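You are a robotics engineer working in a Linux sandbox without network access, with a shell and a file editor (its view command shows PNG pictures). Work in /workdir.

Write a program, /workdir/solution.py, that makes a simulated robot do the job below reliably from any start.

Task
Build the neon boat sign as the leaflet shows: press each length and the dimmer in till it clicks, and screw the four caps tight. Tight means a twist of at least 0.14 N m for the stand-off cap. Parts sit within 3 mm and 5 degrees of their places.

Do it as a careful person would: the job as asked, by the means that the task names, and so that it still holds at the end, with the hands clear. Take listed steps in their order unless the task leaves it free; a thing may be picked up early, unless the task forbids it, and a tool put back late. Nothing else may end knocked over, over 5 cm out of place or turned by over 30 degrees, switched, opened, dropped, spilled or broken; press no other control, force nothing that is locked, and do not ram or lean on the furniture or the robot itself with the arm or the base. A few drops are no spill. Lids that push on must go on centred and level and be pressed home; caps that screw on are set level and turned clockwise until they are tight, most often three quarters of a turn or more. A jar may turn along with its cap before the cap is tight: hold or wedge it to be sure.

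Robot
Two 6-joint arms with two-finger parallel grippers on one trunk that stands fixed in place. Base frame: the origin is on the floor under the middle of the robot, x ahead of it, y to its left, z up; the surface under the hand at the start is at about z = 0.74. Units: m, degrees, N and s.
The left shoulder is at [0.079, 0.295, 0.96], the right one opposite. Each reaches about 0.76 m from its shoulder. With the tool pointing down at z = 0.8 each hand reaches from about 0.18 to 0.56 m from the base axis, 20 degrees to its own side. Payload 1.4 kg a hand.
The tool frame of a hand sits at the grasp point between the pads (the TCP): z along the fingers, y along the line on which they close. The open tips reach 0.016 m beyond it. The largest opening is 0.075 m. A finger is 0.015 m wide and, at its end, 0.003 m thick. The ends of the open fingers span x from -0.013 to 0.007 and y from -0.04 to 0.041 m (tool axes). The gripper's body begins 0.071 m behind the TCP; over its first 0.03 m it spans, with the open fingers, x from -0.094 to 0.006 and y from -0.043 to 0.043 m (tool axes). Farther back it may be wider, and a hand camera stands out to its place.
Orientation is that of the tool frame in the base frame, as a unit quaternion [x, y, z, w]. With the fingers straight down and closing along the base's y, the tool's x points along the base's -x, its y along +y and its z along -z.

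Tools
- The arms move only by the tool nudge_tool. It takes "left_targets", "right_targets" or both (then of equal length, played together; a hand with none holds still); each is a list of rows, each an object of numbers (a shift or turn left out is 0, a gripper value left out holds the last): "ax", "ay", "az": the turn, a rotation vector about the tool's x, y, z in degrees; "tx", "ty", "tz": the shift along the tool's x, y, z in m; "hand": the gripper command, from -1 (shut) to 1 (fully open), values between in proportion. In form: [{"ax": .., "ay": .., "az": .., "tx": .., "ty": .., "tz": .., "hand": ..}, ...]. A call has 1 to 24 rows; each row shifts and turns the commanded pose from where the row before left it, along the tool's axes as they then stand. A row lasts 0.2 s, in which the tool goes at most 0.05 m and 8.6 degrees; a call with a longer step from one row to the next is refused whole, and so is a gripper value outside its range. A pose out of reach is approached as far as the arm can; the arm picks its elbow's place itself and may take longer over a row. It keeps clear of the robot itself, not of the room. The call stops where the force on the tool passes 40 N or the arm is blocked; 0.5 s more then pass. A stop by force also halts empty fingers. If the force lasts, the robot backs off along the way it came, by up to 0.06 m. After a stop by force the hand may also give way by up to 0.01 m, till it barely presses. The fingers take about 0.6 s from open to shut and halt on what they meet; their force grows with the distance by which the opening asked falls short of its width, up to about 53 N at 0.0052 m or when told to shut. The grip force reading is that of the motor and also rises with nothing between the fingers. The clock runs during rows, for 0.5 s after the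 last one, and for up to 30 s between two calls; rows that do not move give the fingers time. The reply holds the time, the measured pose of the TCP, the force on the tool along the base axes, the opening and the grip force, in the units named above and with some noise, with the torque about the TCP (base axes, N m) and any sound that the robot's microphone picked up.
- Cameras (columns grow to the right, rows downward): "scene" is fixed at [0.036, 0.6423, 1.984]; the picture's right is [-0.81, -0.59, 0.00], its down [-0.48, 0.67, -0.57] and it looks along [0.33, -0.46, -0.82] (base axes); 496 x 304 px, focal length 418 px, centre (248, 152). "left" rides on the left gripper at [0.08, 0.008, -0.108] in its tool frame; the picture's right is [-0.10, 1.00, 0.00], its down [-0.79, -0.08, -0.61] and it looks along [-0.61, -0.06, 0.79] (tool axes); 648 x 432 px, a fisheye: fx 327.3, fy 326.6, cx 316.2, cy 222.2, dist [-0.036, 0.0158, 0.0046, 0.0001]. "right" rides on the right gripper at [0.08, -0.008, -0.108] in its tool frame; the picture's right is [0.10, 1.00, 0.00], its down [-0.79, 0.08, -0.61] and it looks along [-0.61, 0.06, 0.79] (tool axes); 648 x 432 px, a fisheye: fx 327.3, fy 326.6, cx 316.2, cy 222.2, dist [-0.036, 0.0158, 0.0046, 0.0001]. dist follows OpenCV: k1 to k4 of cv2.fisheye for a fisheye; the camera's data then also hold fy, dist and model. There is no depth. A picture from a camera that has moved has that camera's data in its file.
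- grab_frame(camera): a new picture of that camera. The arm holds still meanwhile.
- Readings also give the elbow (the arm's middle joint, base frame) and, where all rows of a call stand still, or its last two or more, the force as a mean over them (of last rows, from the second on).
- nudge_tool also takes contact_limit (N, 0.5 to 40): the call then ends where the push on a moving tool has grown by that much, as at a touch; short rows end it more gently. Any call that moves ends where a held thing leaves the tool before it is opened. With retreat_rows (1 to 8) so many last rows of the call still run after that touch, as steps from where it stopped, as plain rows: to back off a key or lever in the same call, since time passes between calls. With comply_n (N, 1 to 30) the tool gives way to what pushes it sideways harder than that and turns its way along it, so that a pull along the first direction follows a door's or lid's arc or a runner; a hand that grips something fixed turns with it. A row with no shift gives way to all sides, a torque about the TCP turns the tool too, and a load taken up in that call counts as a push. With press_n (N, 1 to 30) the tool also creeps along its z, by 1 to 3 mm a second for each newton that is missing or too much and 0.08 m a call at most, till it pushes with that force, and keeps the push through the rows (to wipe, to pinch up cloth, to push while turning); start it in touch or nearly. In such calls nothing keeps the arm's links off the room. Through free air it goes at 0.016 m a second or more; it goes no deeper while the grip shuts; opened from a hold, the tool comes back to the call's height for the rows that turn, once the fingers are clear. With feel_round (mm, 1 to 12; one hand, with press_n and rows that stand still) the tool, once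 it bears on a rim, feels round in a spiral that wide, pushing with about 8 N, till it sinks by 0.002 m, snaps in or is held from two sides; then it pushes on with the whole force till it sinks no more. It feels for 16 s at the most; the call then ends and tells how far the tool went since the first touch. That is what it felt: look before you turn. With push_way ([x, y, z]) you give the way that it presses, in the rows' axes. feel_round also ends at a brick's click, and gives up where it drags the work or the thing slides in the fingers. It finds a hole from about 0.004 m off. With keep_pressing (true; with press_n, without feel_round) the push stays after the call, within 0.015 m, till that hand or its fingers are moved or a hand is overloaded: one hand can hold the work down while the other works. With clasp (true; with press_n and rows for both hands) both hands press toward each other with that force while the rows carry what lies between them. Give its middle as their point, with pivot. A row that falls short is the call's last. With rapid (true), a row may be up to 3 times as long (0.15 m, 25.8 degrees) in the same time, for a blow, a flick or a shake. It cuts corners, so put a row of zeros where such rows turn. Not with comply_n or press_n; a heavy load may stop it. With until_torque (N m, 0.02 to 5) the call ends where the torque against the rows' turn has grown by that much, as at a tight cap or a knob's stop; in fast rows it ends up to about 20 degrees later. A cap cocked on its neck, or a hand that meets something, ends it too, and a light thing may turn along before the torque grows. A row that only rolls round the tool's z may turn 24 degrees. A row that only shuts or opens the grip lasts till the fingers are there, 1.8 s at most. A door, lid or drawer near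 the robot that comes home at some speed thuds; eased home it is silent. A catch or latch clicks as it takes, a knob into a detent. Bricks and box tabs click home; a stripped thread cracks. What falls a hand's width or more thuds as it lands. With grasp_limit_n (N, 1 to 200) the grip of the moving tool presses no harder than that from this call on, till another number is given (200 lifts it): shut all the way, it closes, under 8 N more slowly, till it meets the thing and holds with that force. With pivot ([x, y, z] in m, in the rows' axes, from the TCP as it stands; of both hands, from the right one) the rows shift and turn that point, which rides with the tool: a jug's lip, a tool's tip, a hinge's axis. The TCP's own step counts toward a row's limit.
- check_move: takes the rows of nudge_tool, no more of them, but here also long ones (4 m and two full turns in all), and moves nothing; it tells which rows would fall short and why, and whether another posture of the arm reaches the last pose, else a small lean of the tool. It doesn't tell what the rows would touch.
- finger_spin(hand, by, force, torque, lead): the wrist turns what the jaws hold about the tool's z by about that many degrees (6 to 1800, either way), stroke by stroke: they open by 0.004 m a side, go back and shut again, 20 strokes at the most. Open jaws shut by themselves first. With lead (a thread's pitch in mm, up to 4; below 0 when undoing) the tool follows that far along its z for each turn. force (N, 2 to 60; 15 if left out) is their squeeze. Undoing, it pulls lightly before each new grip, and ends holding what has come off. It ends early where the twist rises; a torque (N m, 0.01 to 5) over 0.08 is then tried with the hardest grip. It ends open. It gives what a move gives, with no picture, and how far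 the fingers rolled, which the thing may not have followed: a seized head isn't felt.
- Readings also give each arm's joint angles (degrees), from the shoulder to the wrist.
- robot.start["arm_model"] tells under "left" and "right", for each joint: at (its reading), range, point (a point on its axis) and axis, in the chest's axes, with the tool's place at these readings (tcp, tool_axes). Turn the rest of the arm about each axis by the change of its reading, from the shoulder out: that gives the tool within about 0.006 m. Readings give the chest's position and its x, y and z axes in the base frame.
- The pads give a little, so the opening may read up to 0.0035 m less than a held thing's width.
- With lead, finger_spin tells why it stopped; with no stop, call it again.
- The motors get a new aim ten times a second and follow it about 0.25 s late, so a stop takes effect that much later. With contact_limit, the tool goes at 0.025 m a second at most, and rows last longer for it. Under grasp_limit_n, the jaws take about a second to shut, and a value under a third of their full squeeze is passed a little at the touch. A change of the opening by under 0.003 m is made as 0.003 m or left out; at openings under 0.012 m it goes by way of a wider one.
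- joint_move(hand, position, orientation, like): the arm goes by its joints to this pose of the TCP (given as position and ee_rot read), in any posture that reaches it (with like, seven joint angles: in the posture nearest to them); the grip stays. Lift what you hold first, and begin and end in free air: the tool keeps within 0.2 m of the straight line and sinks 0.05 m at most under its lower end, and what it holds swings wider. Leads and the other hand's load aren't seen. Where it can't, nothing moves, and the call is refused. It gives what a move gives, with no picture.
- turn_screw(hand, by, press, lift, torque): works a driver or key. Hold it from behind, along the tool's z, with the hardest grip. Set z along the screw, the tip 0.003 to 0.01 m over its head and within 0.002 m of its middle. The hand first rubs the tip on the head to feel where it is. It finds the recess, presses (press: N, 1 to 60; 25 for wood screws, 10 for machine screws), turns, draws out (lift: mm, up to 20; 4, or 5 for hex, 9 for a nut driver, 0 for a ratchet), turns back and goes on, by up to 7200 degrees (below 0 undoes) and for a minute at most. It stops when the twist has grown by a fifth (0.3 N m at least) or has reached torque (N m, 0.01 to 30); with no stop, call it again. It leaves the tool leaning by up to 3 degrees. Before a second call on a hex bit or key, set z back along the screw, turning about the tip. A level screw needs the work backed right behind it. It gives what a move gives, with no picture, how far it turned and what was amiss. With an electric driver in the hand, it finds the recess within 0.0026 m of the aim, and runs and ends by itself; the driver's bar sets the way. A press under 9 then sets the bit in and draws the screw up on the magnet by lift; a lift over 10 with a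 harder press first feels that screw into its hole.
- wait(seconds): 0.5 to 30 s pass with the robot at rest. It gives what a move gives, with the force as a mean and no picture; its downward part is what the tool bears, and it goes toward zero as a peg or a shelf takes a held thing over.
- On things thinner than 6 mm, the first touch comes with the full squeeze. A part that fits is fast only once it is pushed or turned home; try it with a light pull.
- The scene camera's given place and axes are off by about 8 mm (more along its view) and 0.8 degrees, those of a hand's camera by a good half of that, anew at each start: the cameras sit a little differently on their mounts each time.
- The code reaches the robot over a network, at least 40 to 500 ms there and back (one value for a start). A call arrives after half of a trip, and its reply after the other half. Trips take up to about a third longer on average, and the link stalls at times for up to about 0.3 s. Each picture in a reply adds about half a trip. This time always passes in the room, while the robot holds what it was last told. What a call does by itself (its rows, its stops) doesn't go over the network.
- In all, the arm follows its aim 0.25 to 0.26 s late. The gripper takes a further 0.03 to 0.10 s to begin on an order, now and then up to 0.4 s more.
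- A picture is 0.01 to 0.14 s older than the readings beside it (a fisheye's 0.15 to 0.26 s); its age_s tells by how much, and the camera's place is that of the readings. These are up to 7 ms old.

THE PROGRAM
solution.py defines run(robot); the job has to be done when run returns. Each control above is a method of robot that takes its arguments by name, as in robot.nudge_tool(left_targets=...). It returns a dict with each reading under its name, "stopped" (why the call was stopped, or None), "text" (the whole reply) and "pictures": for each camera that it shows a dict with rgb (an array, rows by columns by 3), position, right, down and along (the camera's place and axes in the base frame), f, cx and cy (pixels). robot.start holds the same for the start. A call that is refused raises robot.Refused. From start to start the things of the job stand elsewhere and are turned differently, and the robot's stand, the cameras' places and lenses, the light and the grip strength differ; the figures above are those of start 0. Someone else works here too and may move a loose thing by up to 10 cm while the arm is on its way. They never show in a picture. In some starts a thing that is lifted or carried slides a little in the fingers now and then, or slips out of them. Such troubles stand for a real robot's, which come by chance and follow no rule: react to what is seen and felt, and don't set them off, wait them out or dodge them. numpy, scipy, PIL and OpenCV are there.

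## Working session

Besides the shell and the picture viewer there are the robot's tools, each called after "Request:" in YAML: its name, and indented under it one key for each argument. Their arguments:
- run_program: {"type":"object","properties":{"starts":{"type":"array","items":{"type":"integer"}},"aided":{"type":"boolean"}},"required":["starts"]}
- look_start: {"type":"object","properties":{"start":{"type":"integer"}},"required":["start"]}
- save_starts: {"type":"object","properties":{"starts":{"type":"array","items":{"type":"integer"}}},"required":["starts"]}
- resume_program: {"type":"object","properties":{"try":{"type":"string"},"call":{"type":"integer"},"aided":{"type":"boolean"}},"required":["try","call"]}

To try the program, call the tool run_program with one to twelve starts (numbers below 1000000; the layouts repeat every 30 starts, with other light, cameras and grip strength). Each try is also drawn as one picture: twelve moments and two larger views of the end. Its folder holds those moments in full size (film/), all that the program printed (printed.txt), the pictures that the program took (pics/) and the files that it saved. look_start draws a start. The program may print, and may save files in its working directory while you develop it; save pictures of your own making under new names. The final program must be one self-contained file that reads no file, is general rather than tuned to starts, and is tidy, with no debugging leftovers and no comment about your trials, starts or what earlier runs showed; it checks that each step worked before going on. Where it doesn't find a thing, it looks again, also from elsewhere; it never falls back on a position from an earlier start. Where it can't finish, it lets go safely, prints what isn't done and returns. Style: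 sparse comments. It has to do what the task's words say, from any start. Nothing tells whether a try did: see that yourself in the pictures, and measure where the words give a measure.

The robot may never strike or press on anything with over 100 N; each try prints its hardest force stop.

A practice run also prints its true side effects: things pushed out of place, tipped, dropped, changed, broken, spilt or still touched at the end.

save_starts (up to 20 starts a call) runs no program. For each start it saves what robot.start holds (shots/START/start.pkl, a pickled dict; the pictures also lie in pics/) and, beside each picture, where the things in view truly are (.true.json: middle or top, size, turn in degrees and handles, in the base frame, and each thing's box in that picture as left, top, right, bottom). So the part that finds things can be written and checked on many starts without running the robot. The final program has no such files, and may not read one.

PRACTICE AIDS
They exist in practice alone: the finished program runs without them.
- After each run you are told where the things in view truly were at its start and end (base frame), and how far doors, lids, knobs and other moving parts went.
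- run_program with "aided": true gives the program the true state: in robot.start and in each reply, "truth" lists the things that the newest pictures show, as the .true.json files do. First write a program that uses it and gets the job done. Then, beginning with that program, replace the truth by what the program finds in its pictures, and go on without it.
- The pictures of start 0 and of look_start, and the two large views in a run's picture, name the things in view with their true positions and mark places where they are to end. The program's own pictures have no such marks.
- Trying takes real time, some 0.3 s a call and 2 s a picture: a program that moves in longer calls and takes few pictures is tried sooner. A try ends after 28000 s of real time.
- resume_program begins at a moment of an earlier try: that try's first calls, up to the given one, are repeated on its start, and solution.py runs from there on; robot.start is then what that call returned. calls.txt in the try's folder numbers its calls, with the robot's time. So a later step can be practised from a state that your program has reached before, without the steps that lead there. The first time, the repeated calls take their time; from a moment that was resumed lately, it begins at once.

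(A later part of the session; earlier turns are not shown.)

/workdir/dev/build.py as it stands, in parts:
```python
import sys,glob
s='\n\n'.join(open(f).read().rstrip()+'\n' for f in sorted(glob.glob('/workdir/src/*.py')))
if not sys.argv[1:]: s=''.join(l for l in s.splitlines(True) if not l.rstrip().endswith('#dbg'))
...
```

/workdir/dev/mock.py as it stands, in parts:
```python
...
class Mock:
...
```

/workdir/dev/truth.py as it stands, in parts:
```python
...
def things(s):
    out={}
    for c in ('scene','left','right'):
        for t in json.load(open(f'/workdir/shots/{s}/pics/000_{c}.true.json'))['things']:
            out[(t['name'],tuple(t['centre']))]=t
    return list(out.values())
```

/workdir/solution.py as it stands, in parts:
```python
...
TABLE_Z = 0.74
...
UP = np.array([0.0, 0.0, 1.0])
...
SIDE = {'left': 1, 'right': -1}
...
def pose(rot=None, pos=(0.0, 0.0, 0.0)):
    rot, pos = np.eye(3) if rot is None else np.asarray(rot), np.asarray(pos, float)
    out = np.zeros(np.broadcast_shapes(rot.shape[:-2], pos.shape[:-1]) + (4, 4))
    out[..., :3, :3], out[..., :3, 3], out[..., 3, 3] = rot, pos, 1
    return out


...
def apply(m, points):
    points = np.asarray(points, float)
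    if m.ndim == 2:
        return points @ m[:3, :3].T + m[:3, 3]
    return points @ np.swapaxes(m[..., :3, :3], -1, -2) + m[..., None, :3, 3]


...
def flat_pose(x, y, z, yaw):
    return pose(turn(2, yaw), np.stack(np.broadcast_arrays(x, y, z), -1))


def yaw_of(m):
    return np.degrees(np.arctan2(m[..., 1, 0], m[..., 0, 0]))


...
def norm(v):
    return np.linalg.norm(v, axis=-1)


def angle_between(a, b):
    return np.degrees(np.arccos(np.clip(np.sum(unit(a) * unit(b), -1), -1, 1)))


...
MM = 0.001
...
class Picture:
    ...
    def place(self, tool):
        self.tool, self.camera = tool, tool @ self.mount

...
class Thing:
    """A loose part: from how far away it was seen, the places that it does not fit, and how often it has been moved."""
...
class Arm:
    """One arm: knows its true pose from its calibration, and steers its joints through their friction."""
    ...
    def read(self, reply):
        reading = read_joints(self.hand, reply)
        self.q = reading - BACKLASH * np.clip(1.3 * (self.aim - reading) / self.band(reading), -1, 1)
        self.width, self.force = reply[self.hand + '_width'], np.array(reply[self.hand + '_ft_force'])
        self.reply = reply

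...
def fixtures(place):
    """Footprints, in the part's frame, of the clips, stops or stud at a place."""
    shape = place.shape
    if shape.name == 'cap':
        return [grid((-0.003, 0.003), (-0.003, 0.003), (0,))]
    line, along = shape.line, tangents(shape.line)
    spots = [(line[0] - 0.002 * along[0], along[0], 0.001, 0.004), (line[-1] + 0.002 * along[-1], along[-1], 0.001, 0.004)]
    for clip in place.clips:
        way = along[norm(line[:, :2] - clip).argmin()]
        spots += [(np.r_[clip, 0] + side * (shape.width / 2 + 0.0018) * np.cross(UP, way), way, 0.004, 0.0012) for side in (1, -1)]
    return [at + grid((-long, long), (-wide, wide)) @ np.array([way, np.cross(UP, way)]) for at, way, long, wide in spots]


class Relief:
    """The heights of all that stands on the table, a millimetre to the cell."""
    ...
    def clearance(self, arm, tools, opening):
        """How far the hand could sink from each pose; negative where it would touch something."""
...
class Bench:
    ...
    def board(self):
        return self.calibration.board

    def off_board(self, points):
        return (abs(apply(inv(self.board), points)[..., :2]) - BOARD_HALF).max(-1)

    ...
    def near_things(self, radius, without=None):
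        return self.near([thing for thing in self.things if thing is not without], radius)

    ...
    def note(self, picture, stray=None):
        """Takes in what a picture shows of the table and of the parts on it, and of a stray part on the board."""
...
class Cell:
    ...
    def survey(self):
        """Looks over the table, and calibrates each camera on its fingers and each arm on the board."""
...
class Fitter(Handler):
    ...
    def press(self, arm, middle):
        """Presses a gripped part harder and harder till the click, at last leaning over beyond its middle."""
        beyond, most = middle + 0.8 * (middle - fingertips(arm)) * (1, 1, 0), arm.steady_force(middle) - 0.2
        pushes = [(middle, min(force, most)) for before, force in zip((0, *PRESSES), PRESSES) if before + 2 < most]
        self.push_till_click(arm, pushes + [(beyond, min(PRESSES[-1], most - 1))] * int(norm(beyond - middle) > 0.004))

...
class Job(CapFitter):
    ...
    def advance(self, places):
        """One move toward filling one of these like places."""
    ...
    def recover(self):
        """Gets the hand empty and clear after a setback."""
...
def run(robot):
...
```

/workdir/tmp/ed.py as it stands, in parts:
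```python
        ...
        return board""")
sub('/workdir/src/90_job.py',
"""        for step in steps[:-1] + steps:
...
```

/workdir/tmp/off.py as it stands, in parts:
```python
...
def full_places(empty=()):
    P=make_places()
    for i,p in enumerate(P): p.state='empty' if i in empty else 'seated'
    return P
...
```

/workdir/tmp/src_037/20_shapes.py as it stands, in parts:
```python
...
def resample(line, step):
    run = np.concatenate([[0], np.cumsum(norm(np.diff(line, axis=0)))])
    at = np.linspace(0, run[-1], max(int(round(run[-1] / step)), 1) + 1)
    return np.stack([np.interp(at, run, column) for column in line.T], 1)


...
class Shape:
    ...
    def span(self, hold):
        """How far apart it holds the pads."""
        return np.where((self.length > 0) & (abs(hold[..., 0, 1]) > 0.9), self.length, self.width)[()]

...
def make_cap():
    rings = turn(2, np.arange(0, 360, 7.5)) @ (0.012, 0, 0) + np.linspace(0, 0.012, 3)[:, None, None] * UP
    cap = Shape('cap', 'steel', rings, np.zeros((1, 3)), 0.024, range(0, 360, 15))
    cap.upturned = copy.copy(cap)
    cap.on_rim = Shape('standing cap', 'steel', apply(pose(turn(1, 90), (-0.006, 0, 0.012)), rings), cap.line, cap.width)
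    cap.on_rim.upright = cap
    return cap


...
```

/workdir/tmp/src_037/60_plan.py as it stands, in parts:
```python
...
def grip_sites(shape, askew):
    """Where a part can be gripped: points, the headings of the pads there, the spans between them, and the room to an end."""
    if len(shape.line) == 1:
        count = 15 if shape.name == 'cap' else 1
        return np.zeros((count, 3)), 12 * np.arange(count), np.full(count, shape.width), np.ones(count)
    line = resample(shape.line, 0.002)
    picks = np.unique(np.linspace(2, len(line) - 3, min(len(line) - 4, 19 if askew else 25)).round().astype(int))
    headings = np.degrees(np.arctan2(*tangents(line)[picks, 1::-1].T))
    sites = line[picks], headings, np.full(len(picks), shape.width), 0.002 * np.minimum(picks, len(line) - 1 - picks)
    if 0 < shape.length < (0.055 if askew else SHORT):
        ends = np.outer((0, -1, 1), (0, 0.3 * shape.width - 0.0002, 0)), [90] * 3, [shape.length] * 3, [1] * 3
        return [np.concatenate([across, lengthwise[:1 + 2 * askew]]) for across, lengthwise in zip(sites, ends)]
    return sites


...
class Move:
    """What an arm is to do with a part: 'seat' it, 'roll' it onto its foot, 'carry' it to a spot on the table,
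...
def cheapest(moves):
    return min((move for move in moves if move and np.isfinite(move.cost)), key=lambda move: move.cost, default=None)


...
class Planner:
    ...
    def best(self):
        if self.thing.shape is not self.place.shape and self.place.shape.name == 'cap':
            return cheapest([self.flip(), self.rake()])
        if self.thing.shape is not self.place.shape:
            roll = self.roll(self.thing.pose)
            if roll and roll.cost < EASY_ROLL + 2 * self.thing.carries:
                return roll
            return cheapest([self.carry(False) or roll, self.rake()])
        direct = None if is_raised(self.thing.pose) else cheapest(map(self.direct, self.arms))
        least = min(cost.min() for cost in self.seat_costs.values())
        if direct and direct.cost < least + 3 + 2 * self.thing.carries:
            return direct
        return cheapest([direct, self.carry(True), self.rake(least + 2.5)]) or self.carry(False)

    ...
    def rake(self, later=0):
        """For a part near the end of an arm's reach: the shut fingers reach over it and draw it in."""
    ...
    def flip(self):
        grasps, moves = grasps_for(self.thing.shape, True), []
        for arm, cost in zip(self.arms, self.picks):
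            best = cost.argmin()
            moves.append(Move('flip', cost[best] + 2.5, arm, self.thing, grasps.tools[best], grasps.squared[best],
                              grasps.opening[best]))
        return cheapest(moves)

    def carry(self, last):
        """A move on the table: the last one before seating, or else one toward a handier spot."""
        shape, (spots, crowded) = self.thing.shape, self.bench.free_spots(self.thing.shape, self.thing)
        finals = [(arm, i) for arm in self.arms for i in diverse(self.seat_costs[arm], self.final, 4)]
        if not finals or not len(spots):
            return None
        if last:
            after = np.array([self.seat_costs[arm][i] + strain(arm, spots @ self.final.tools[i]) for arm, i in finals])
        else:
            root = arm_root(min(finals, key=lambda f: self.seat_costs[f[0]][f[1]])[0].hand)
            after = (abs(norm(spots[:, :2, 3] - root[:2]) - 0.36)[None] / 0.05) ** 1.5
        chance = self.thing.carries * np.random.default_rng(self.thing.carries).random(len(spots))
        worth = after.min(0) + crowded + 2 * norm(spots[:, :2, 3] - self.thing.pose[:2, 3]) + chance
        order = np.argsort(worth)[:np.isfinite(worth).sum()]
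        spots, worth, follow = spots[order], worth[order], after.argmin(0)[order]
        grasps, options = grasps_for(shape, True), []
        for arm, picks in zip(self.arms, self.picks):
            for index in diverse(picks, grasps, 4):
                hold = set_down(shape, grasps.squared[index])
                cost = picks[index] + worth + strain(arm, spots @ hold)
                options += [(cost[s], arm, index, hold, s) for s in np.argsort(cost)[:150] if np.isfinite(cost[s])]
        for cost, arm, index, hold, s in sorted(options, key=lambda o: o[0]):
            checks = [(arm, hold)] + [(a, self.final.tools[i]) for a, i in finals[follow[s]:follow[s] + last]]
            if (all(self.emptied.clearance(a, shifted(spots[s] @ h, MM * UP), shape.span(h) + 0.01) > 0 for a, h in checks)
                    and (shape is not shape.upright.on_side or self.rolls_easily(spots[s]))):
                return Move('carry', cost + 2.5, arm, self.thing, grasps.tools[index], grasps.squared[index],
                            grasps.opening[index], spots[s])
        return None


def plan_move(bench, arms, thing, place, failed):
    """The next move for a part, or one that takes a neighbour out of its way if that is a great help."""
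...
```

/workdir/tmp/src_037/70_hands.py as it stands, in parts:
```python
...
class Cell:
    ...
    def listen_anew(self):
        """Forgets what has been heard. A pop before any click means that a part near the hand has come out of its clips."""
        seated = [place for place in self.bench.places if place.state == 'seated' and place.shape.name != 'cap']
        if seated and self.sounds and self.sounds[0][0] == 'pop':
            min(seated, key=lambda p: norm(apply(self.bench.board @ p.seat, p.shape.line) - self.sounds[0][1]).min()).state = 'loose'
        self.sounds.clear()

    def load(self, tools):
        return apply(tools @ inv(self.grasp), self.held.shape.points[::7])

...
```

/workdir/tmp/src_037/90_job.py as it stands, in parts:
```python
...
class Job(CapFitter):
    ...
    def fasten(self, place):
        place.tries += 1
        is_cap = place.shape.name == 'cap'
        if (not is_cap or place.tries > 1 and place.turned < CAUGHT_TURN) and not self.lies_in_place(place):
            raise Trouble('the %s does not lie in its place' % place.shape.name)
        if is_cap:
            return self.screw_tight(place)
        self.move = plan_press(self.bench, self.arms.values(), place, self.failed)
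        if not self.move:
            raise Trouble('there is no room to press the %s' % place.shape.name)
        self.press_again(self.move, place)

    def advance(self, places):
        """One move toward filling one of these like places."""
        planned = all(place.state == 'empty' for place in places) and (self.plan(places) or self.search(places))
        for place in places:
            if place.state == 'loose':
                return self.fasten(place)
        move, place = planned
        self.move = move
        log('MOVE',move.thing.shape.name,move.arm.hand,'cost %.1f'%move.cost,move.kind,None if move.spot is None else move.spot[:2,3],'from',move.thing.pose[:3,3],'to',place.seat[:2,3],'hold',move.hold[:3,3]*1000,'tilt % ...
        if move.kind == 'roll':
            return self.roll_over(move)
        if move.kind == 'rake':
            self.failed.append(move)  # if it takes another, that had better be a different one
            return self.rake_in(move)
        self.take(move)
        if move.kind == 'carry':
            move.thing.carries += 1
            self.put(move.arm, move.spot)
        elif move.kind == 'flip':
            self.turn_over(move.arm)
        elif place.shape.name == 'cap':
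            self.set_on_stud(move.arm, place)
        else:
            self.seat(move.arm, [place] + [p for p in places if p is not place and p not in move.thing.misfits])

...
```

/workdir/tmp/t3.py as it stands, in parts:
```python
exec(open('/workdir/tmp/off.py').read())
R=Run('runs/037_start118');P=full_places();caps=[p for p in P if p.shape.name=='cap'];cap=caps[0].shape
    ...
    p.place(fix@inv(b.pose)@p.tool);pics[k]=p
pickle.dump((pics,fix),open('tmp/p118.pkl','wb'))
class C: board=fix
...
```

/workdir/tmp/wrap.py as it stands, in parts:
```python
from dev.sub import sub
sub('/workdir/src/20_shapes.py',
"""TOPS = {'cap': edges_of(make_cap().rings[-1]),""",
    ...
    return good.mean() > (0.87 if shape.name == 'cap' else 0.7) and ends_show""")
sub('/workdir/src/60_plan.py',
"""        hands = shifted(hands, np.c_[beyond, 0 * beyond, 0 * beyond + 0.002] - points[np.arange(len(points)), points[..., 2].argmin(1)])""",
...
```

```bash
cd /workdir && grep -n "\.length\b" src/*.py | cut -c1-170; PYTHONPATH=/workdir python3 - <<'E'
from dev.sub import sub
S='/workdir/src/'
sub(S+'20_shapes.py',"    cap.on_rim.upright = cap\n","    cap.on_rim.upright, cap.on_rim.length = cap, cap.height\n")
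sub(S+'60_plan.py','''    if len(shape.line) == 1:
        count = 15 if shape.name == 'cap' else 1
        return np.zeros((count, 3)), 12 * np.arange(count), np.full(count, shape.width), np.ones(count)
    line = resample(shape.line, 0.002)
    picks''','''    if shape.name == 'cap':
        return np.zeros((15, 3)), 12 * np.arange(15), np.full(15, shape.width), np.ones(15)
    if shape.name == 'standing cap':  # across its rim, or by its faces
        faces = np.array([False, True, True, True])
        return np.outer((0, 0, -1, 1), (0, 0.006, 0)), 90 * faces, np.where(faces, shape.length, shape.width), np.ones(4)
    line = resample(shape.line, 0.002)
    picks''')
sub(S+'60_plan.py',"            return cheapest([self.flip(), self.rake()])\n","            return cheapest([self.flip(), self.rake()]) or self.carry(False)\n")
sub(S+'60_plan.py','''        for arm, cost in zip(self.arms, self.picks):
            best = cost.argmin()
            moves.append(Move('flip',''','''        for arm, picks in zip(self.arms, self.picks):
            cost = np.where(self.thing.shape.span(grasps.tools) == self.thing.shape.width, picks, np.inf)
            best = cost.argmin()
            moves.append(Move('flip',''')
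sub(S+'70_hands.py','''"""Forgets what has been heard. A pop before any click means that a part near the hand has come out of its clips."""''',
 '''"""Forgets what has been heard. After a pop before any click, the part nearest the hand may be out of its clips."""''')
sub(S+'70_hands.py','''            min(seated, key=lambda p: norm(apply(self.bench.board @ p.seat, p.shape.line) - self.sounds[0][1]).min()).state = 'loose'
''','''            nearest = min(seated, key=lambda p: norm(apply(self.bench.board @ p.seat, p.shape.line) - self.sounds[0][1]).min())
            nearest.state, nearest.tries = 'doubtful', 0
''')
sub(S+'90_job.py','''        place.tries += 1
        is_cap =''','''        place.tries += 1
        if place.state == 'doubtful' and place.tries > 3:  # had it come out of its clips, it would have clicked by now
            place.state = 'seated'
            return
        is_cap =''')
sub(S+'90_job.py',"            if place.state == 'loose':\n","            if place.state in ('loose', 'doubtful'):\n")
E
python3 dev/build.py; diff tmp/solution_037.py solution.py; grep -n "\.state" solution.py | cut -c1-175
cat > tmp/t4.py <<'E'
exec(open('/workdir/tmp/off.py').read())
pics,fix=pickle.load(open('tmp/p118.pkl','rb'))
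class R: start=pickle.load(open('/workdir/shots/28/start.pkl','rb'))
arms=[Arm(R,h,[]) for h in SIDE]
class C: board=fix
P=full_places((15,));P[15].state='empty';cap=P[15].shape
B=Bench(C);B.places=P
for k,p in pics.items():
    if k<1600: B.note(copy.copy(p),cap)
print([(t.shape.name,t.pose[:3,3],yaw_of(t.pose)) for t in B.things])
def show(m,t):
    if not m: return 'NONE'
    tool=t.pose@m.hold
    return '%s %s cost %.1f span %.0f open %.0f tilt %.0f site %s clear %.1f spot %s'%(m.kind,m.arm.hand,m.cost,1000*t.shape.span(m.hold),1000*m.opening,angle_between(m.hold[:3,2],-UP),(apply(m.hold,(0,0,.012))*1000).round(),1000*Relief(B).clearance(m.arm,tool,m.opening),None if m.spot is None else m.spot[:2,3].round(2))
t=B.things[0];t0=time.time();print('real:',show(plan_move(B,arms,t,P[15],[]),t),time.time()-t0)
for a in range(0,91,10):
    d=.012*np.cos(np.radians(a))+.006*np.sin(np.radians(a))
    t=Thing(cap.on_rim,flat_pose(*apply(fix,(-.18-d+.001,-.011,0))[:2],TABLE_Z,8.4+a),.2);B.things=[t]
    print(a,show(plan_move(B,arms,t,P[15],[]),t),flush=True)
for a in (0,50,100):
    t=Thing(cap.on_rim,flat_pose(.42,-.3,TABLE_Z,a),.2);B.things=[t]
    print('free',a,show(plan_move(B,arms,t,P[15],[]),t),flush=True)
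E
OMP_NUM_THREADS=1 timeout 250 python3 tmp/t4.py
```

```text
src/20_shapes.py:53:        self.length = 0 if line[:, 1].any() else np.ptp(line[:, 0])  # of a straight part
src/20_shapes.py:74:        return np.where((self.length > 0) & (abs(hold[..., 0, 1]) > 0.9), self.length, self.width)[()]
src/60_plan.py:24:    if 0 < shape.length < (0.055 if askew else SHORT):
src/60_plan.py:25:        ends = np.outer((0, -1, 1), (0, 0.3 * shape.width - 0.0002, 0)), [90] * 3, [shape.length] * 3, [1] * 3
2622 lines
285c285
<     cap.on_rim.upright = cap
---
>     cap.on_rim.upright, cap.on_rim.length = cap, cap.height
1353,1355c1353,1357
<     if len(shape.line) == 1:
<         count = 15 if shape.name == 'cap' else 1
<         return np.zeros((count, 3)), 12 * np.arange(count), np.full(count, shape.width), np.ones(count)
---
>     if shape.name == 'cap':
>         return np.zeros((15, 3)), 12 * np.arange(15), np.full(15, shape.width), np.ones(15)
>     if shape.name == 'standing cap':  # across its rim, or by its faces
>         faces = np.array([False, True, True, True])
>         return np.outer((0, 0, -1, 1), (0, 0.006, 0)), 90 * faces, np.where(faces, shape.length, shape.width), np.ones(4)
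1574c1576
<             return cheapest([self.flip(), self.rake()])
---
>             return cheapest([self.flip(), self.rake()]) or self.carry(False)
1651c1653,1654
<         for arm, cost in zip(self.arms, self.picks):
---
>         for arm, picks in zip(self.arms, self.picks):
>             cost = np.where(self.thing.shape.span(grasps.tools) == self.thing.shape.width, picks, np.inf)
1728c1731
<         """Forgets what has been heard. A pop before any click means that a part near the hand has come out of its clips."""
---
>         """Forgets what has been heard. After a pop before any click, the part nearest the hand may be out of its clips."""
1731c1734,1735
<             min(seated, key=lambda p: norm(apply(self.bench.board @ p.seat, p.shape.line) - self.sounds[0][1]).min()).state = 'loose'
---
>             nearest = min(seated, key=lambda p: norm(apply(self.bench.board @ p.seat, p.shape.line) - self.sounds[0][1]).min())
>             nearest.state, nearest.tries = 'doubtful', 0
2503a2508,2510
>         if place.state == 'doubtful' and place.tries > 3:  # had it come out of its clips, it would have clicked by now
>             place.state = 'seated'
>             return
2518c2525
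<             if place.state == 'loose':
---
>             if place.state in ('loose', 'doubtful'):
313:        self.clips, self.state = np.reshape(clips, (-1, 2)) * MM, 'empty'
584:    lines = [apply(p.seat, p.shape.line[1:-1]) * (1, 1, 0) for p in places if p.state == 'empty' and p.shape.width < 0.013]
609:    solids = [(p.seat, p.shape) for p in places if p.state == 'seated' and p.shape.width < 0.013]
610:    solids += [(p.seat, STUD) for p in places if p.state == 'empty' and p.shape.name == 'cap']
613:    bare = covered(picture, [*held, *[(guess @ p.seat, p.shape) for p in places if p.state != 'empty']])
1184:            solids += [(seat, place.shape)] * (place.state != 'empty')
1291:            return np.mean(norm((line[:, None] - place.shape.line)[..., :2]).min(1) < (0.005 if place.state == 'empty' else 0.009))
1296:        filled = [p for p in self.places if p.state != 'empty' and tint(p.shape) == tint(shape)]
1301:            if place.state == 'empty' and place.shape is thing.shape and thing in found and share_over(thing, place) == 1:
1302:                place.state = 'loose'
1732:        seated = [place for place in self.bench.places if place.state == 'seated' and place.shape.name != 'cap']
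1735:            nearest.state, nearest.tries = 'doubtful', 0
2210:            place.state = 'seated'
2222:        place.state, place.turned = 'loose', 0
2263:            place.state, self.dropped[shape] = 'empty', seat[:3, 3]
2265:            place.state = 'empty'
2267:        return place.state != 'empty'
2285:        if place.state != 'seated':
2323:                place.state = 'loose' if place.state == 'empty' else place.state
2450:        place.state = 'seated'
2502:                if planned or any(place.state == 'loose' for place in places):
2508:        if place.state == 'doubtful' and place.tries > 3:  # had it come out of its clips, it would have clicked by now
2509:            place.state = 'seated'
2523:        planned = all(place.state == 'empty' for place in places) and (self.plan(places) or self.search(places))
2525:            if place.state in ('loose', 'doubtful'):
2574:        while setbacks < TRIES * len(places) and (unfilled := [p for p in places if p.state != 'seated' and p.tries < TRIES - 1]):
2598:            if place.state != 'empty' and shown > 15 and coloured < 0.15 * shown:
2599:                place.state, self.dropped[place.shape] = 'empty', (self.bench.board @ place.seat)[:3, 3]
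2621:    undone = [place.shape.name for place in job.bench.places if place.state != 'seated']
[('standing cap', array([ 0.416, -0.208,  0.74 ]), np.float64(36.7654742503727))]
real: carry right cost 13.0 span 12 open 21 tilt 15 site [ 0. -4.  7.] clear 2.4 spot [ 0.22 -0.24] 0.7843196392059326
0 carry right cost 13.1 span 12 open 21 tilt 30 site [ 0. -1.  8.] clear 2.2 spot [ 0.22 -0.24]
10 carry left cost 6.8 span 12 open 21 tilt 34 site [-1. -7. 13.] clear 1.3 spot [0.42 0.26]
20 carry right cost 13.0 span 12 open 21 tilt 30 site [ 0. -1.  8.] clear 2.2 spot [ 0.22 -0.24]
30 carry right cost 13.0 span 12 open 21 tilt 15 site [ 0. -4.  7.] clear 2.4 spot [ 0.22 -0.24]
40 carry right cost 12.9 span 12 open 21 tilt 15 site [ 0. -4.  7.] clear 2.4 spot [ 0.22 -0.24]
50 NONE
60 NONE
70 NONE
80 NONE
90 NONE
free 0 flip right cost 2.5 span 24 open 33 tilt 0 site [-1.  0.  6.] clear 2.5 spot None
free 50 flip right cost 2.6 span 24 open 33 tilt 0 site [-1.  0.  6.] clear 2.5 spot None
free 100 flip right cost 2.8 span 24 open 33 tilt 0 site [ 1. -0.  6.] clear 2.5 spot None
```

```bash
cd /workdir && PYTHONPATH=/workdir python3 - <<'E'
from dev.sub import sub
S='/workdir/src/'
sub(S+'60_plan.py','''    if shape.name == 'standing cap':  # across its rim, or by its faces
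        faces = np.array([False, True, True, True])
        return np.outer((0, 0, -1, 1), (0, 0.006, 0)), 90 * faces, np.where(faces, shape.length, shape.width), np.ones(4)
''','''    if shape.name == 'standing cap':  # across its middle; beside an obstacle, off its middle or by its faces
        sites = np.array([(0, 0, 0), (-4.5, 0, 0), (4.5, 0, 0), (0, -6, 0), (0, 6, 0)]) * MM
        return sites, np.where(sites[:, 1], 90, 0), np.where(sites[:, 1], shape.length, shape.width), np.ones(len(sites))
''')
sub(S+'60_plan.py',"            cost = np.where(self.thing.shape.span(grasps.tools) == self.thing.shape.width, picks, np.inf)\n",
"            cost = np.where(grasps.sites.any(1), np.inf, picks)  # only a grip across its middle turns it over\n")
E
python3 dev/build.py; OMP_NUM_THREADS=1 timeout 250 python3 tmp/t4.py
cat > tmp/mockpop.py <<'E'
import sys
src=open('/workdir/dev/mock.py').read().rsplit("if __name__",1)[0];exec(src)
import types
os.makedirs('/workdir/tmp/mc',exist_ok=True);os.chdir('/workdir/tmp/mc');m=Mock(5,0);real=sys.argv[1]=='real'
sol=types.ModuleType('sol');sys.modules['sol']=sol;exec(compile(open(os.environ.get('SOL','/workdir/solution.py')).read(),'sol.py','exec'),sol.__dict__)
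fill=sol.Job.fill;press=sol.Job.press;done=[]
def some(self,places):
    if places[0].shape.name in('horizon','sun'):
        before=[p.state for p in places];fill(self,places)
        if before!=['seated']: print(places[0].shape.name,before,'->',[(p.state,p.tries) for p in places],round(m.t),[t.shape.name for t in m.fixed],flush=True)
def popping(self,arm,middle):
    if self.held and self.held.shape.name=='sun' and not done:
        done.append(1);m.text+='heard: pop '
        if real: m.fixed.clear()
    press(self,arm,middle)
sol.Job.fill=some;sol.Job.press=popping;sol.Job.inspect=lambda s:None
sol.run(m);print(m.t)
E
(OMP_NUM_THREADS=1 timeout 200 python3 tmp/mockpop.py real > tmp/mp1.txt 2>&1 &); OMP_NUM_THREADS=1 timeout 200 python3 tmp/mockpop.py false > tmp/mp2.txt 2>&1; sleep 3; cut -c1-150 tmp/mp1.txt; echo ---; cut -c1-150 tmp/mp2.txt; echo --- old; SOL=/workdir/tmp/solution_037.py OMP_NUM_THREADS=1 timeout 200 python3 tmp/mockpop.py false 2>&1 | cut -c1-150
```

```text
2622 lines
[('standing cap', array([ 0.416, -0.208,  0.74 ]), np.float64(36.7654742503727))]
real: carry right cost 13.0 span 12 open 21 tilt 15 site [ 0. -4.  7.] clear 2.4 spot [ 0.22 -0.24] 0.8470442295074463
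0 carry right cost 13.1 span 12 open 21 tilt 30 site [ 0. -1.  8.] clear 2.2 spot [ 0.22 -0.24]
10 carry left cost 6.8 span 12 open 21 tilt 34 site [-1. -7. 13.] clear 1.3 spot [0.42 0.26]
20 carry right cost 13.0 span 12 open 21 tilt 30 site [ 0. -1.  8.] clear 2.2 spot [ 0.22 -0.24]
30 carry right cost 13.0 span 12 open 21 tilt 15 site [ 0. -4.  7.] clear 2.4 spot [ 0.22 -0.24]
40 carry right cost 12.9 span 12 open 21 tilt 15 site [ 0. -4.  7.] clear 2.4 spot [ 0.22 -0.24]
50 NONE
60 NONE
70 NONE
80 NONE
90 carry right cost 14.3 span 24 open 33 tilt 0 site [-4. -0.  6.] clear 2.5 spot [ 0.27 -0.26]
free 0 flip right cost 2.5 span 24 open 33 tilt 0 site [-1.  0.  6.] clear 2.5 spot None
free 50 flip right cost 2.6 span 24 open 33 tilt 0 site [-1.  0.  6.] clear 2.5 spot None
free 100 flip right cost 2.8 span 24 open 33 tilt 0 site [ 1. -0.  6.] clear 2.5 spot None
horizon ['empty'] -> [('seated', 0)] 135 ['horizon']
sun ['empty'] -> [('seated', 0)] 209 ['sun']
Setback: the horizon does not click
Setback: the horizon does not click
horizon ['doubtful'] -> [('seated', 3)] 287 ['sun', 'horizon']
Not done: wave, wave, hull, deck line, mast, pennant, jib, mainsail, long gleam, short gleam, gull, gull, dimmer, cap, cap, cap, cap
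291.99999999999585
---
horizon ['empty'] -> [('seated', 0)] 135 ['horizon']
sun ['empty'] -> [('seated', 0)] 209 ['horizon', 'sun']
Setback: the horizon does not click
Setback: the horizon does not click
Setback: the fingers have missed the horizon
horizon ['doubtful'] -> [('seated', 4)] 281 ['horizon', 'sun']
Not done: wave, wave, hull, deck line, mast, pennant, jib, mainsail, long gleam, short gleam, gull, gull, dimmer, cap, cap, cap, cap
286.39999999999606
--- old
horizon ['empty'] -> [('seated', 0)] 135 ['horizon']
sun ['empty'] -> [('seated', 0)] 209 ['horizon', 'sun']
Setback: the horizon does not click
Setback: the horizon does not click
Setback: the fingers have missed the horizon
Setback: the horizon does not click
Setback: the fingers have missed the horizon
Setback: the horizon does not lie in its place
Setback: the fingers have missed the horizon
Setback: the fingers have missed the horizon
Setback: the fingers have missed the horizon
horizon ['loose'] -> [('empty', 6)] 378 ['horizon', 'sun']
Setback: the fingers have missed the horizon
Setback: the fingers have missed the horizon
Setback: the fingers have missed the horizon
Setback: the fingers have missed the horizon
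Setback: the fingers have missed the horizon
Setback: the fingers have missed the horizon
Setback: the fingers have missed the horizon
Setback: the fingers have missed the horizon
Setback: the fingers have missed the horizon
horizon ['empty'] -> [('empty', 0)] 548 ['horizon', 'sun']
Not done: wave, wave, hull, deck line, mast, pennant, jib, mainsail, horizon, long gleam, short gleam, gull, gull, dimmer, cap, cap, cap, cap
553.5999999999933
```

```bash
cd /workdir && cat > tmp/mockrim.py <<'E'
import sys
src=open('/workdir/dev/mock.py').read().rsplit("if __name__",1)[0];exec(src)
import types,traceback
os.makedirs('/workdir/tmp/mc',exist_ok=True);os.chdir('/workdir/tmp/mc');m=Mock(int(sys.argv[1]),0)
sol=types.ModuleType('sol');sys.modules['sol']=sol;exec(compile(open('/workdir/solution.py').read(),'sol.py','exec'),sol.__dict__)
cap=[t for t in m.things if t.shape.name=='cap'][0].shape
m.things=[]
rim=copy.copy(cap.on_rim);rim.upright=rim;rim.width=.012
side=1 if apply(m.board,(.2,0,0))[1]<m.board[1,3] else -1
lies=flat_pose(*apply(m.board,(side*.1925,0,0))[:2],TABLE_Z,yaw_of(m.board)+90+float(sys.argv[2]))
t=Thing(rim,lies,.3);m.things.append(t)
job=sol.Job(m)
try: job.survey()
except sol.Trouble as e: print('survey',e)
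place=job.bench.places[-1];job.bench.things=[sol.Thing(place.shape.on_rim,lies,.3)]
job.bench.bare|=job.bench.near_things(.03)&(job.bench.off_board(job.bench.cells)>0)
print('cap at',t.pose[:3,3].round(3))
for i in range(2):
    try:
        job.advance([place]);print('did',job.move.kind,job.move.arm.hand,'cap now',t.pose[:3,3].round(3),round(yaw_of(t.pose)),'believed',[(x.shape.name,x.pose[:3,3].round(3),round(yaw_of(x.pose))) for x in job.bench.things],flush=True)
    except sol.Trouble as e: print('trouble',job.move and job.move.kind,e,flush=True);job.recover()
E
(OMP_NUM_THREADS=1 timeout 150 python3 tmp/mockrim.py 5 25 > tmp/mr1.txt 2>&1 &); OMP_NUM_THREADS=1 timeout 150 python3 tmp/mockrim.py 3 5 > tmp/mr2.txt 2>&1; sleep 8; tail -n 12 tmp/mr1.txt | cut -c1-220; echo ---; tail -n 12 tmp/mr2.txt | cut -c1-220; python3 tmp/sheet.py runs/037_start120 tmp/s120.png 2250 3010 2 8 .32
```

```text
---
cap at [ 0.405 -0.395  0.74 ]
did carry right cap now [ 0.39  -0.452  0.74 ] 61 believed [('standing cap', array([ 0.392, -0.456,  0.74 ]), 60)]
trouble flip the fingers have missed the standing cap
402 37
```

View /workdir/tmp/s120.png

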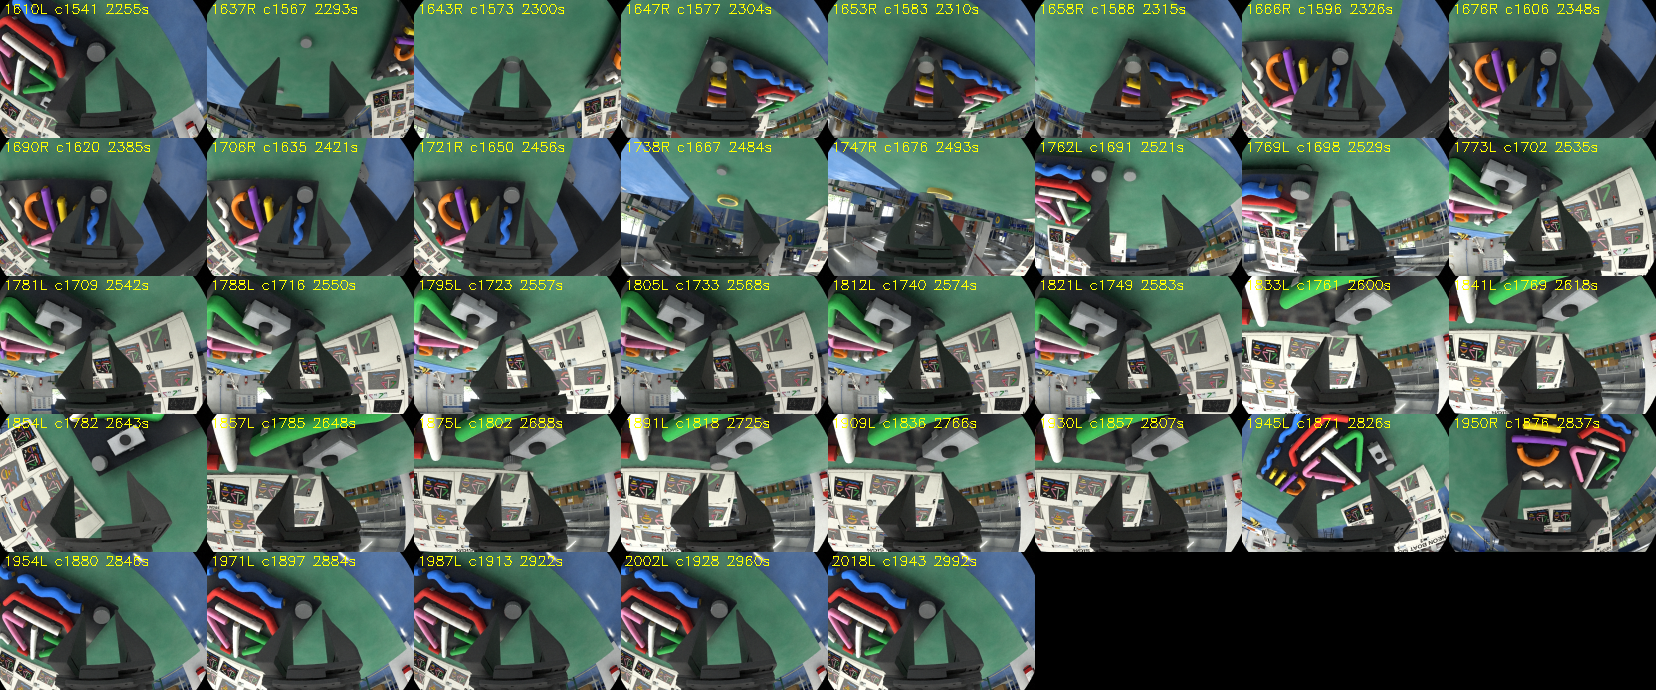

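```bash
cd /workdir && cat tmp/mr1.txt | cut -c1-200; cp solution.py tmp/solution_038.py; cp -r src tmp/src_038; cat dev/build.py; echo; cat dev/x17.py | head -30 | cut -c1-200; (SOL=/workdir/tmp/solution_038.py OMP_NUM_THREADS=1 nohup timeout 900 python3 dev/mock.py 5 > tmp/mock5b.txt 2>&1 &)
```

```text
cap at [ 0.183 -0.086  0.74 ]
trouble None no cap can be found within reach
import sys,glob
s='\n\n'.join(open(f).read().rstrip()+'\n' for f in sorted(glob.glob('/workdir/src/*.py')))
if not sys.argv[1:]: s=''.join(l for l in s.splitlines(True) if not l.rstrip().endswith('#dbg'))
for f in sys.argv[1:]: s+='\n\n'+open(f).read()
open('/workdir/solution.py','w').write(s);compile(s,'s','exec');print(len(s.splitlines()),'lines')

class Enough(Exception): pass
_adv=Job.advance
def advance(job,places):
    if job.robot.time>400: raise Enough
    job.now=places[0];_adv(job,places)
Job.advance=advance
def press(job,arm,middle):
    place=job.now;seat=job.bench.board@place.seat;rot=seat[:3,:3];c=place.shape.centre
    pts={'centre':middle,'clips':middle+rot@(np.r_[place.clips.mean(0),0]-c),'box':middle-rot@c,'grip':fingertips(arm)}
    most=arm.steady_force(middle)-.2;log('  XP grip at',(c+rot.T@(fingertips(arm)-middle))[:2]*1000,'most %.0f'%most)
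    last=0
    for f in (11,14,17,21,25,30,36):
        f=min(f,most)
        if f<last+2: break
        last=f
        for k in job.random.permutation(list(pts)):
            job.push_till_click(arm,[(pts[k],f)])
            if job.clicked: log('XCLICK',place.shape.name,k,round(f));return
            if arm.adrift: log('XSTOP',k,f);return
    log('XNONE',place.shape.name,round(last))
Job.press=press
_pokes=pokes_for
CL={p.shape.name:np.r_[p.clips.mean(0),0] for p in make_places() if len(p.clips)}
def pokes_for(shape,*a):
    s=copy.copy(shape);s.centre=CL[shape.name];return _pokes(s,*a)
_ptc=Job.push_till_click
def ptc(job,arm,pushes):
    if len(pushes)==2 and arm.width>.03:
        for f in (15,19,23,28,33,38):
            _ptc(job,arm,[(pushes[0][0],f)])
```

```bash
cd /workdir && sed -n 30,60p dev/x17.py | cut -c1-200; ls dev | tr '\n' ' '; grep -n "def log\|def true_of\|^SHOTS\|def cap_height\|def probe" -r dev/*.py src/*.py | head; grep -l "x17" dev/* tmp/*.sh 2>/dev/null; diff <(python3 - <<'E'
print(open('/workdir/runs/036_start42/solution.py').read()[-9000:])
E
) /dev/null | grep -n "^< def \|^< class " | tail -30
```

```text
            _ptc(job,arm,[(pushes[0][0],f)])
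            if job.clicked: log('XPOKE',job.now.shape.name,f);return
            if arm.adrift: break
        log('XPOKE none',f)
    else: _ptc(job,arm,pushes)
Job.push_till_click=ptc
@guarded
def run(robot):
    spy=Spy(robot);job=Job(spy);job.random=np.random.default_rng(int(abs(robot.start['left_position'][0])*1e4+abs(robot.start['right_position'][1])*1e7));job.survey()
    with contextlib.suppress(Enough):
        for name in ('mainsail','jib'): job.fill([p for p in job.bench.places if p.shape.name==name])
    log('END',spy.time)
    print(''.join(l for l in open('log.txt') if l.startswith(('XC','XN','XS','XPO','TROUBLE','END','  XP'))))
an.py ba.py base0.py base1.py brief.sh build.py cam.py fing.py fing2.py harness.py load.py mock.py plantest.py replay.py sub.py truth.py x1.py x10.py x11.py x12.py x13.py x14.py x15.py x16.py x17.py x2.py x3.py x4.py x5.py x6.py x7.py x8.py x9.py dev/harness.py:5:def log(*a): print(*a,file=LOG,flush=True)
dev/harness.py:39:def true_of(robot,name):
dev/harness.py:49:def cap_height(job,board,place):
dev/harness.py:52:def probe(*a): pass
dev/x1.py:4:def log(*a): print(*a,file=LOG,flush=True)
dev/x10.py:9:def probe(job,arm,board,place,tools,opening):
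84:< def run(robot):
102:< def log(*a): print(*a,file=LOG,flush=True)
103:< class Spy:
118:< def look(arm):
122:< class _P(pickle.Pickler):
126:< def checkpoint(w,tag,*more):
129:< def restore(robot,path):
136:< def true_of(robot,name):
139:< def guarded(f):
146:< def cap_height(job,board,place):
149:< def probe(*a): pass
150:< def groups(job):
156:< class Enough(Exception): pass
158:< def advance(job,places):
162:< def press(job,arm,middle):
179:< def pokes_for(shape,*a):
182:< def ptc(job,arm,pushes):
192:< def run(robot):
```

```bash
cd /workdir; ls -la solution.py tmp/solution_038.py; cmp solution.py tmp/solution_038.py && echo same; tail -15 tmp/mock5b.txt; echo ---; tail -15 tmp/mock5.txt; awk 'length>135' solution.py | wc -l; grep -c '#dbg' solution.py; ps aux | grep python | head
```

```text
-rw-r--r-- 1 agent agent 137900 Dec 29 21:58 solution.py
-rw-r--r-- 1 agent agent 137900 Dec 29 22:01 tmp/solution_038.py
same
---
Setback: the dimmer does not lie where it was seen
Setback: the dimmer does not lie where it was seen
Setback: the dimmer does not lie where it was seen
Setback: the dimmer does not lie where it was seen
Setback: the dimmer does not lie where it was seen
Setback: the dimmer does not lie where it was seen
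Setback: the dimmer does not lie where it was seen
Setback: the dimmer does not lie where it was seen
Setback: the dimmer does not lie where it was seen
Setback: the dimmer does not lie where it was seen
Setback: the dimmer does not lie where it was seen
Setback: the dimmer does not lie where it was seen
Stopped: the time is up
Not done: dimmer, cap, cap
t 4011 cpu 182 fixed 14 MB 271
0
0
agent     7900  0.0  0.0   7696  3248 ?        S    22:01   0:00 timeout 900 python3 dev/mock.py 5
agent     7953  0.0  0.0   4320  2700 ?        S    22:04   0:00 grep python
```

```bash
cd /workdir; ls dev src 2>/dev/null; cat dev/build.py; echo; cat dev/harness.py; ls -t dev/x*.py | head -3; cat dev/x17.py
```

```text
dev:
an.py
ba.py
base0.py
base1.py
brief.sh
build.py
cam.py
fing.py
fing2.py
harness.py
load.py
mock.py
plantest.py
replay.py
sub.py
truth.py
x1.py
x10.py
x11.py
x12.py
x13.py
x14.py
x15.py
x16.py
x17.py
x2.py
x3.py
x4.py
x5.py
x6.py
x7.py
x8.py
x9.py

src:
10_geom.py
20_shapes.py
30_vision.py
40_arm.py
50_bench.py
60_plan.py
70_hands.py
80_work.py
85_caps.py
90_job.py
import sys,glob
s='\n\n'.join(open(f).read().rstrip()+'\n' for f in sorted(glob.glob('/workdir/src/*.py')))
if not sys.argv[1:]: s=''.join(l for l in s.splitlines(True) if not l.rstrip().endswith('#dbg'))
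for f in sys.argv[1:]: s+='\n\n'+open(f).read()
open('/workdir/solution.py','w').write(s);compile(s,'s','exec');print(len(s.splitlines()),'lines')

import pickle,os,time,traceback,re
np.set_printoptions(precision=2,suppress=True,linewidth=200)
LOG=open('log.txt','w');SHOTS=[];LAST=[];CALLS=[]
S6=np.array([1000,1000,1000,57.3,57.3,57.3])
def log(*a): print(*a,file=LOG,flush=True)
class Spy:
    def __init__(s,robot,count=0): s._r=robot;s.start=robot.start;s.Refused=robot.Refused;s.count=count;s.truth=robot.start.get('truth');s.time=robot.start.get('time_s',0)
    def __getattr__(s,name):
        f=getattr(s._r,name)
        def call(**k):
            try: r=f(**k)
            except s.Refused as e: log('  REFUSED',name,str(e)[:300]);raise
            s.count+=1;s.time=r.get('time_s',s.time)
            if r.get('pictures'): s.truth=r.get('truth')
            CALLS.append((s.count,name,k,{a:b for a,b in r.items() if a not in('pictures','truth')}))
            extra=[l for l in r['text'].splitlines() if not re.match(r'(time_s|left_|right_|chest|right joints|left joints|stops so far)',l)]
            if extra and name!='grab_frame': log('  #%d %s: %s'%(s.count,name,' | '.join(extra)[:400]))
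            return r
        return call
_look=Arm.look
def look(arm):
    p=_look(arm);p.number=len(SHOTS);LAST[:]=[p]
    SHOTS.append(dict(call=arm.robot.count,hand=arm.hand,q=p.q,tool=p.tool,mount=p.mount,gain=arm.gain,width=arm.width,truth=arm.robot.truth,force=arm.force));return p
Arm.look=look
class _P(pickle.Pickler):
    def persistent_id(s,o):
        if isinstance(o,Spy): return 'robot'
        if isinstance(o,type) and globals().get(o.__name__) is o and o.__module__==Arm.__module__: return 'class '+o.__name__
def checkpoint(w,tag,*more):
    with open('ck_%s.pkl'%tag,'wb') as f: _P(f).dump((w.robot.count,w,more))
    log('checkpoint',tag,'call',w.robot.count,'t',w.robot.time)
def restore(robot,path):
    spy=Spy(robot) if robot else None
    class U(pickle.Unpickler):
        def persistent_load(s,i): return spy if i=='robot' else globals()[i[6:]]
    count,w,more=U(open(path,'rb')).load()
    if spy: spy.count=count
    return (w,*more)
def true_of(robot,name):
    t=robot.truth;t=t['things'] if isinstance(t,dict) else t or []
    return [(x['centre'],x['yaw'],x.get('tilt')) for x in t if name in x['name']]
def guarded(f):
    def run(robot):
        pickle.dump({k:v for k,v in robot.start.items() if k!='pictures'},open('start.pkl','wb'))
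        try: f(robot)
        except Exception: s=traceback.format_exc();log(s);print(s[-600:])
        finally: pickle.dump((SHOTS,CALLS),open('calls.pkl','wb'))
    return run
def cap_height(job,board,place):
    p=LAST[0];g=board@place.seat;f=fit_shape([p],place.shape,g,(.0002,.0002,.004,1,1,1),(8,5,3,3))
    return 'pic %d h %.1f (%.2f)'%(p.number,1000*(inv(g)@f.pose)[2,3],f.share)
def probe(*a): pass
def groups(job):
    out={}
    for p in job.bench.places: out.setdefault(p.shape,[]).append(p)
    return list(out.values())
dev/x17.py
dev/x16.py
dev/x15.py
class Enough(Exception): pass
_adv=Job.advance
def advance(job,places):
    if job.robot.time>400: raise Enough
    job.now=places[0];_adv(job,places)
Job.advance=advance
def press(job,arm,middle):
    place=job.now;seat=job.bench.board@place.seat;rot=seat[:3,:3];c=place.shape.centre
    pts={'centre':middle,'clips':middle+rot@(np.r_[place.clips.mean(0),0]-c),'box':middle-rot@c,'grip':fingertips(arm)}
    most=arm.steady_force(middle)-.2;log('  XP grip at',(c+rot.T@(fingertips(arm)-middle))[:2]*1000,'most %.0f'%most)
    last=0
    for f in (11,14,17,21,25,30,36):
        f=min(f,most)
        if f<last+2: break
        last=f
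        for k in job.random.permutation(list(pts)):
            job.push_till_click(arm,[(pts[k],f)])
            if job.clicked: log('XCLICK',place.shape.name,k,round(f));return
            if arm.adrift: log('XSTOP',k,f);return
    log('XNONE',place.shape.name,round(last))
Job.press=press
_pokes=pokes_for
CL={p.shape.name:np.r_[p.clips.mean(0),0] for p in make_places() if len(p.clips)}
def pokes_for(shape,*a):
    s=copy.copy(shape);s.centre=CL[shape.name];return _pokes(s,*a)
_ptc=Job.push_till_click
def ptc(job,arm,pushes):
    if len(pushes)==2 and arm.width>.03:
        for f in (15,19,23,28,33,38):
            _ptc(job,arm,[(pushes[0][0],f)])
            if job.clicked: log('XPOKE',job.now.shape.name,f);return
            if arm.adrift: break
        log('XPOKE none',f)
    else: _ptc(job,arm,pushes)
Job.push_till_click=ptc
@guarded
def run(robot):
    spy=Spy(robot);job=Job(spy);job.random=np.random.default_rng(int(abs(robot.start['left_position'][0])*1e4+abs(robot.start['right_position'][1])*1e7));job.survey()
    with contextlib.suppress(Enough):
        for name in ('mainsail','jib'): job.fill([p for p in job.bench.places if p.shape.name==name])
    log('END',spy.time)
    print(''.join(l for l in open('log.txt') if l.startswith(('XC','XN','XS','XPO','TROUBLE','END','  XP'))))
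```

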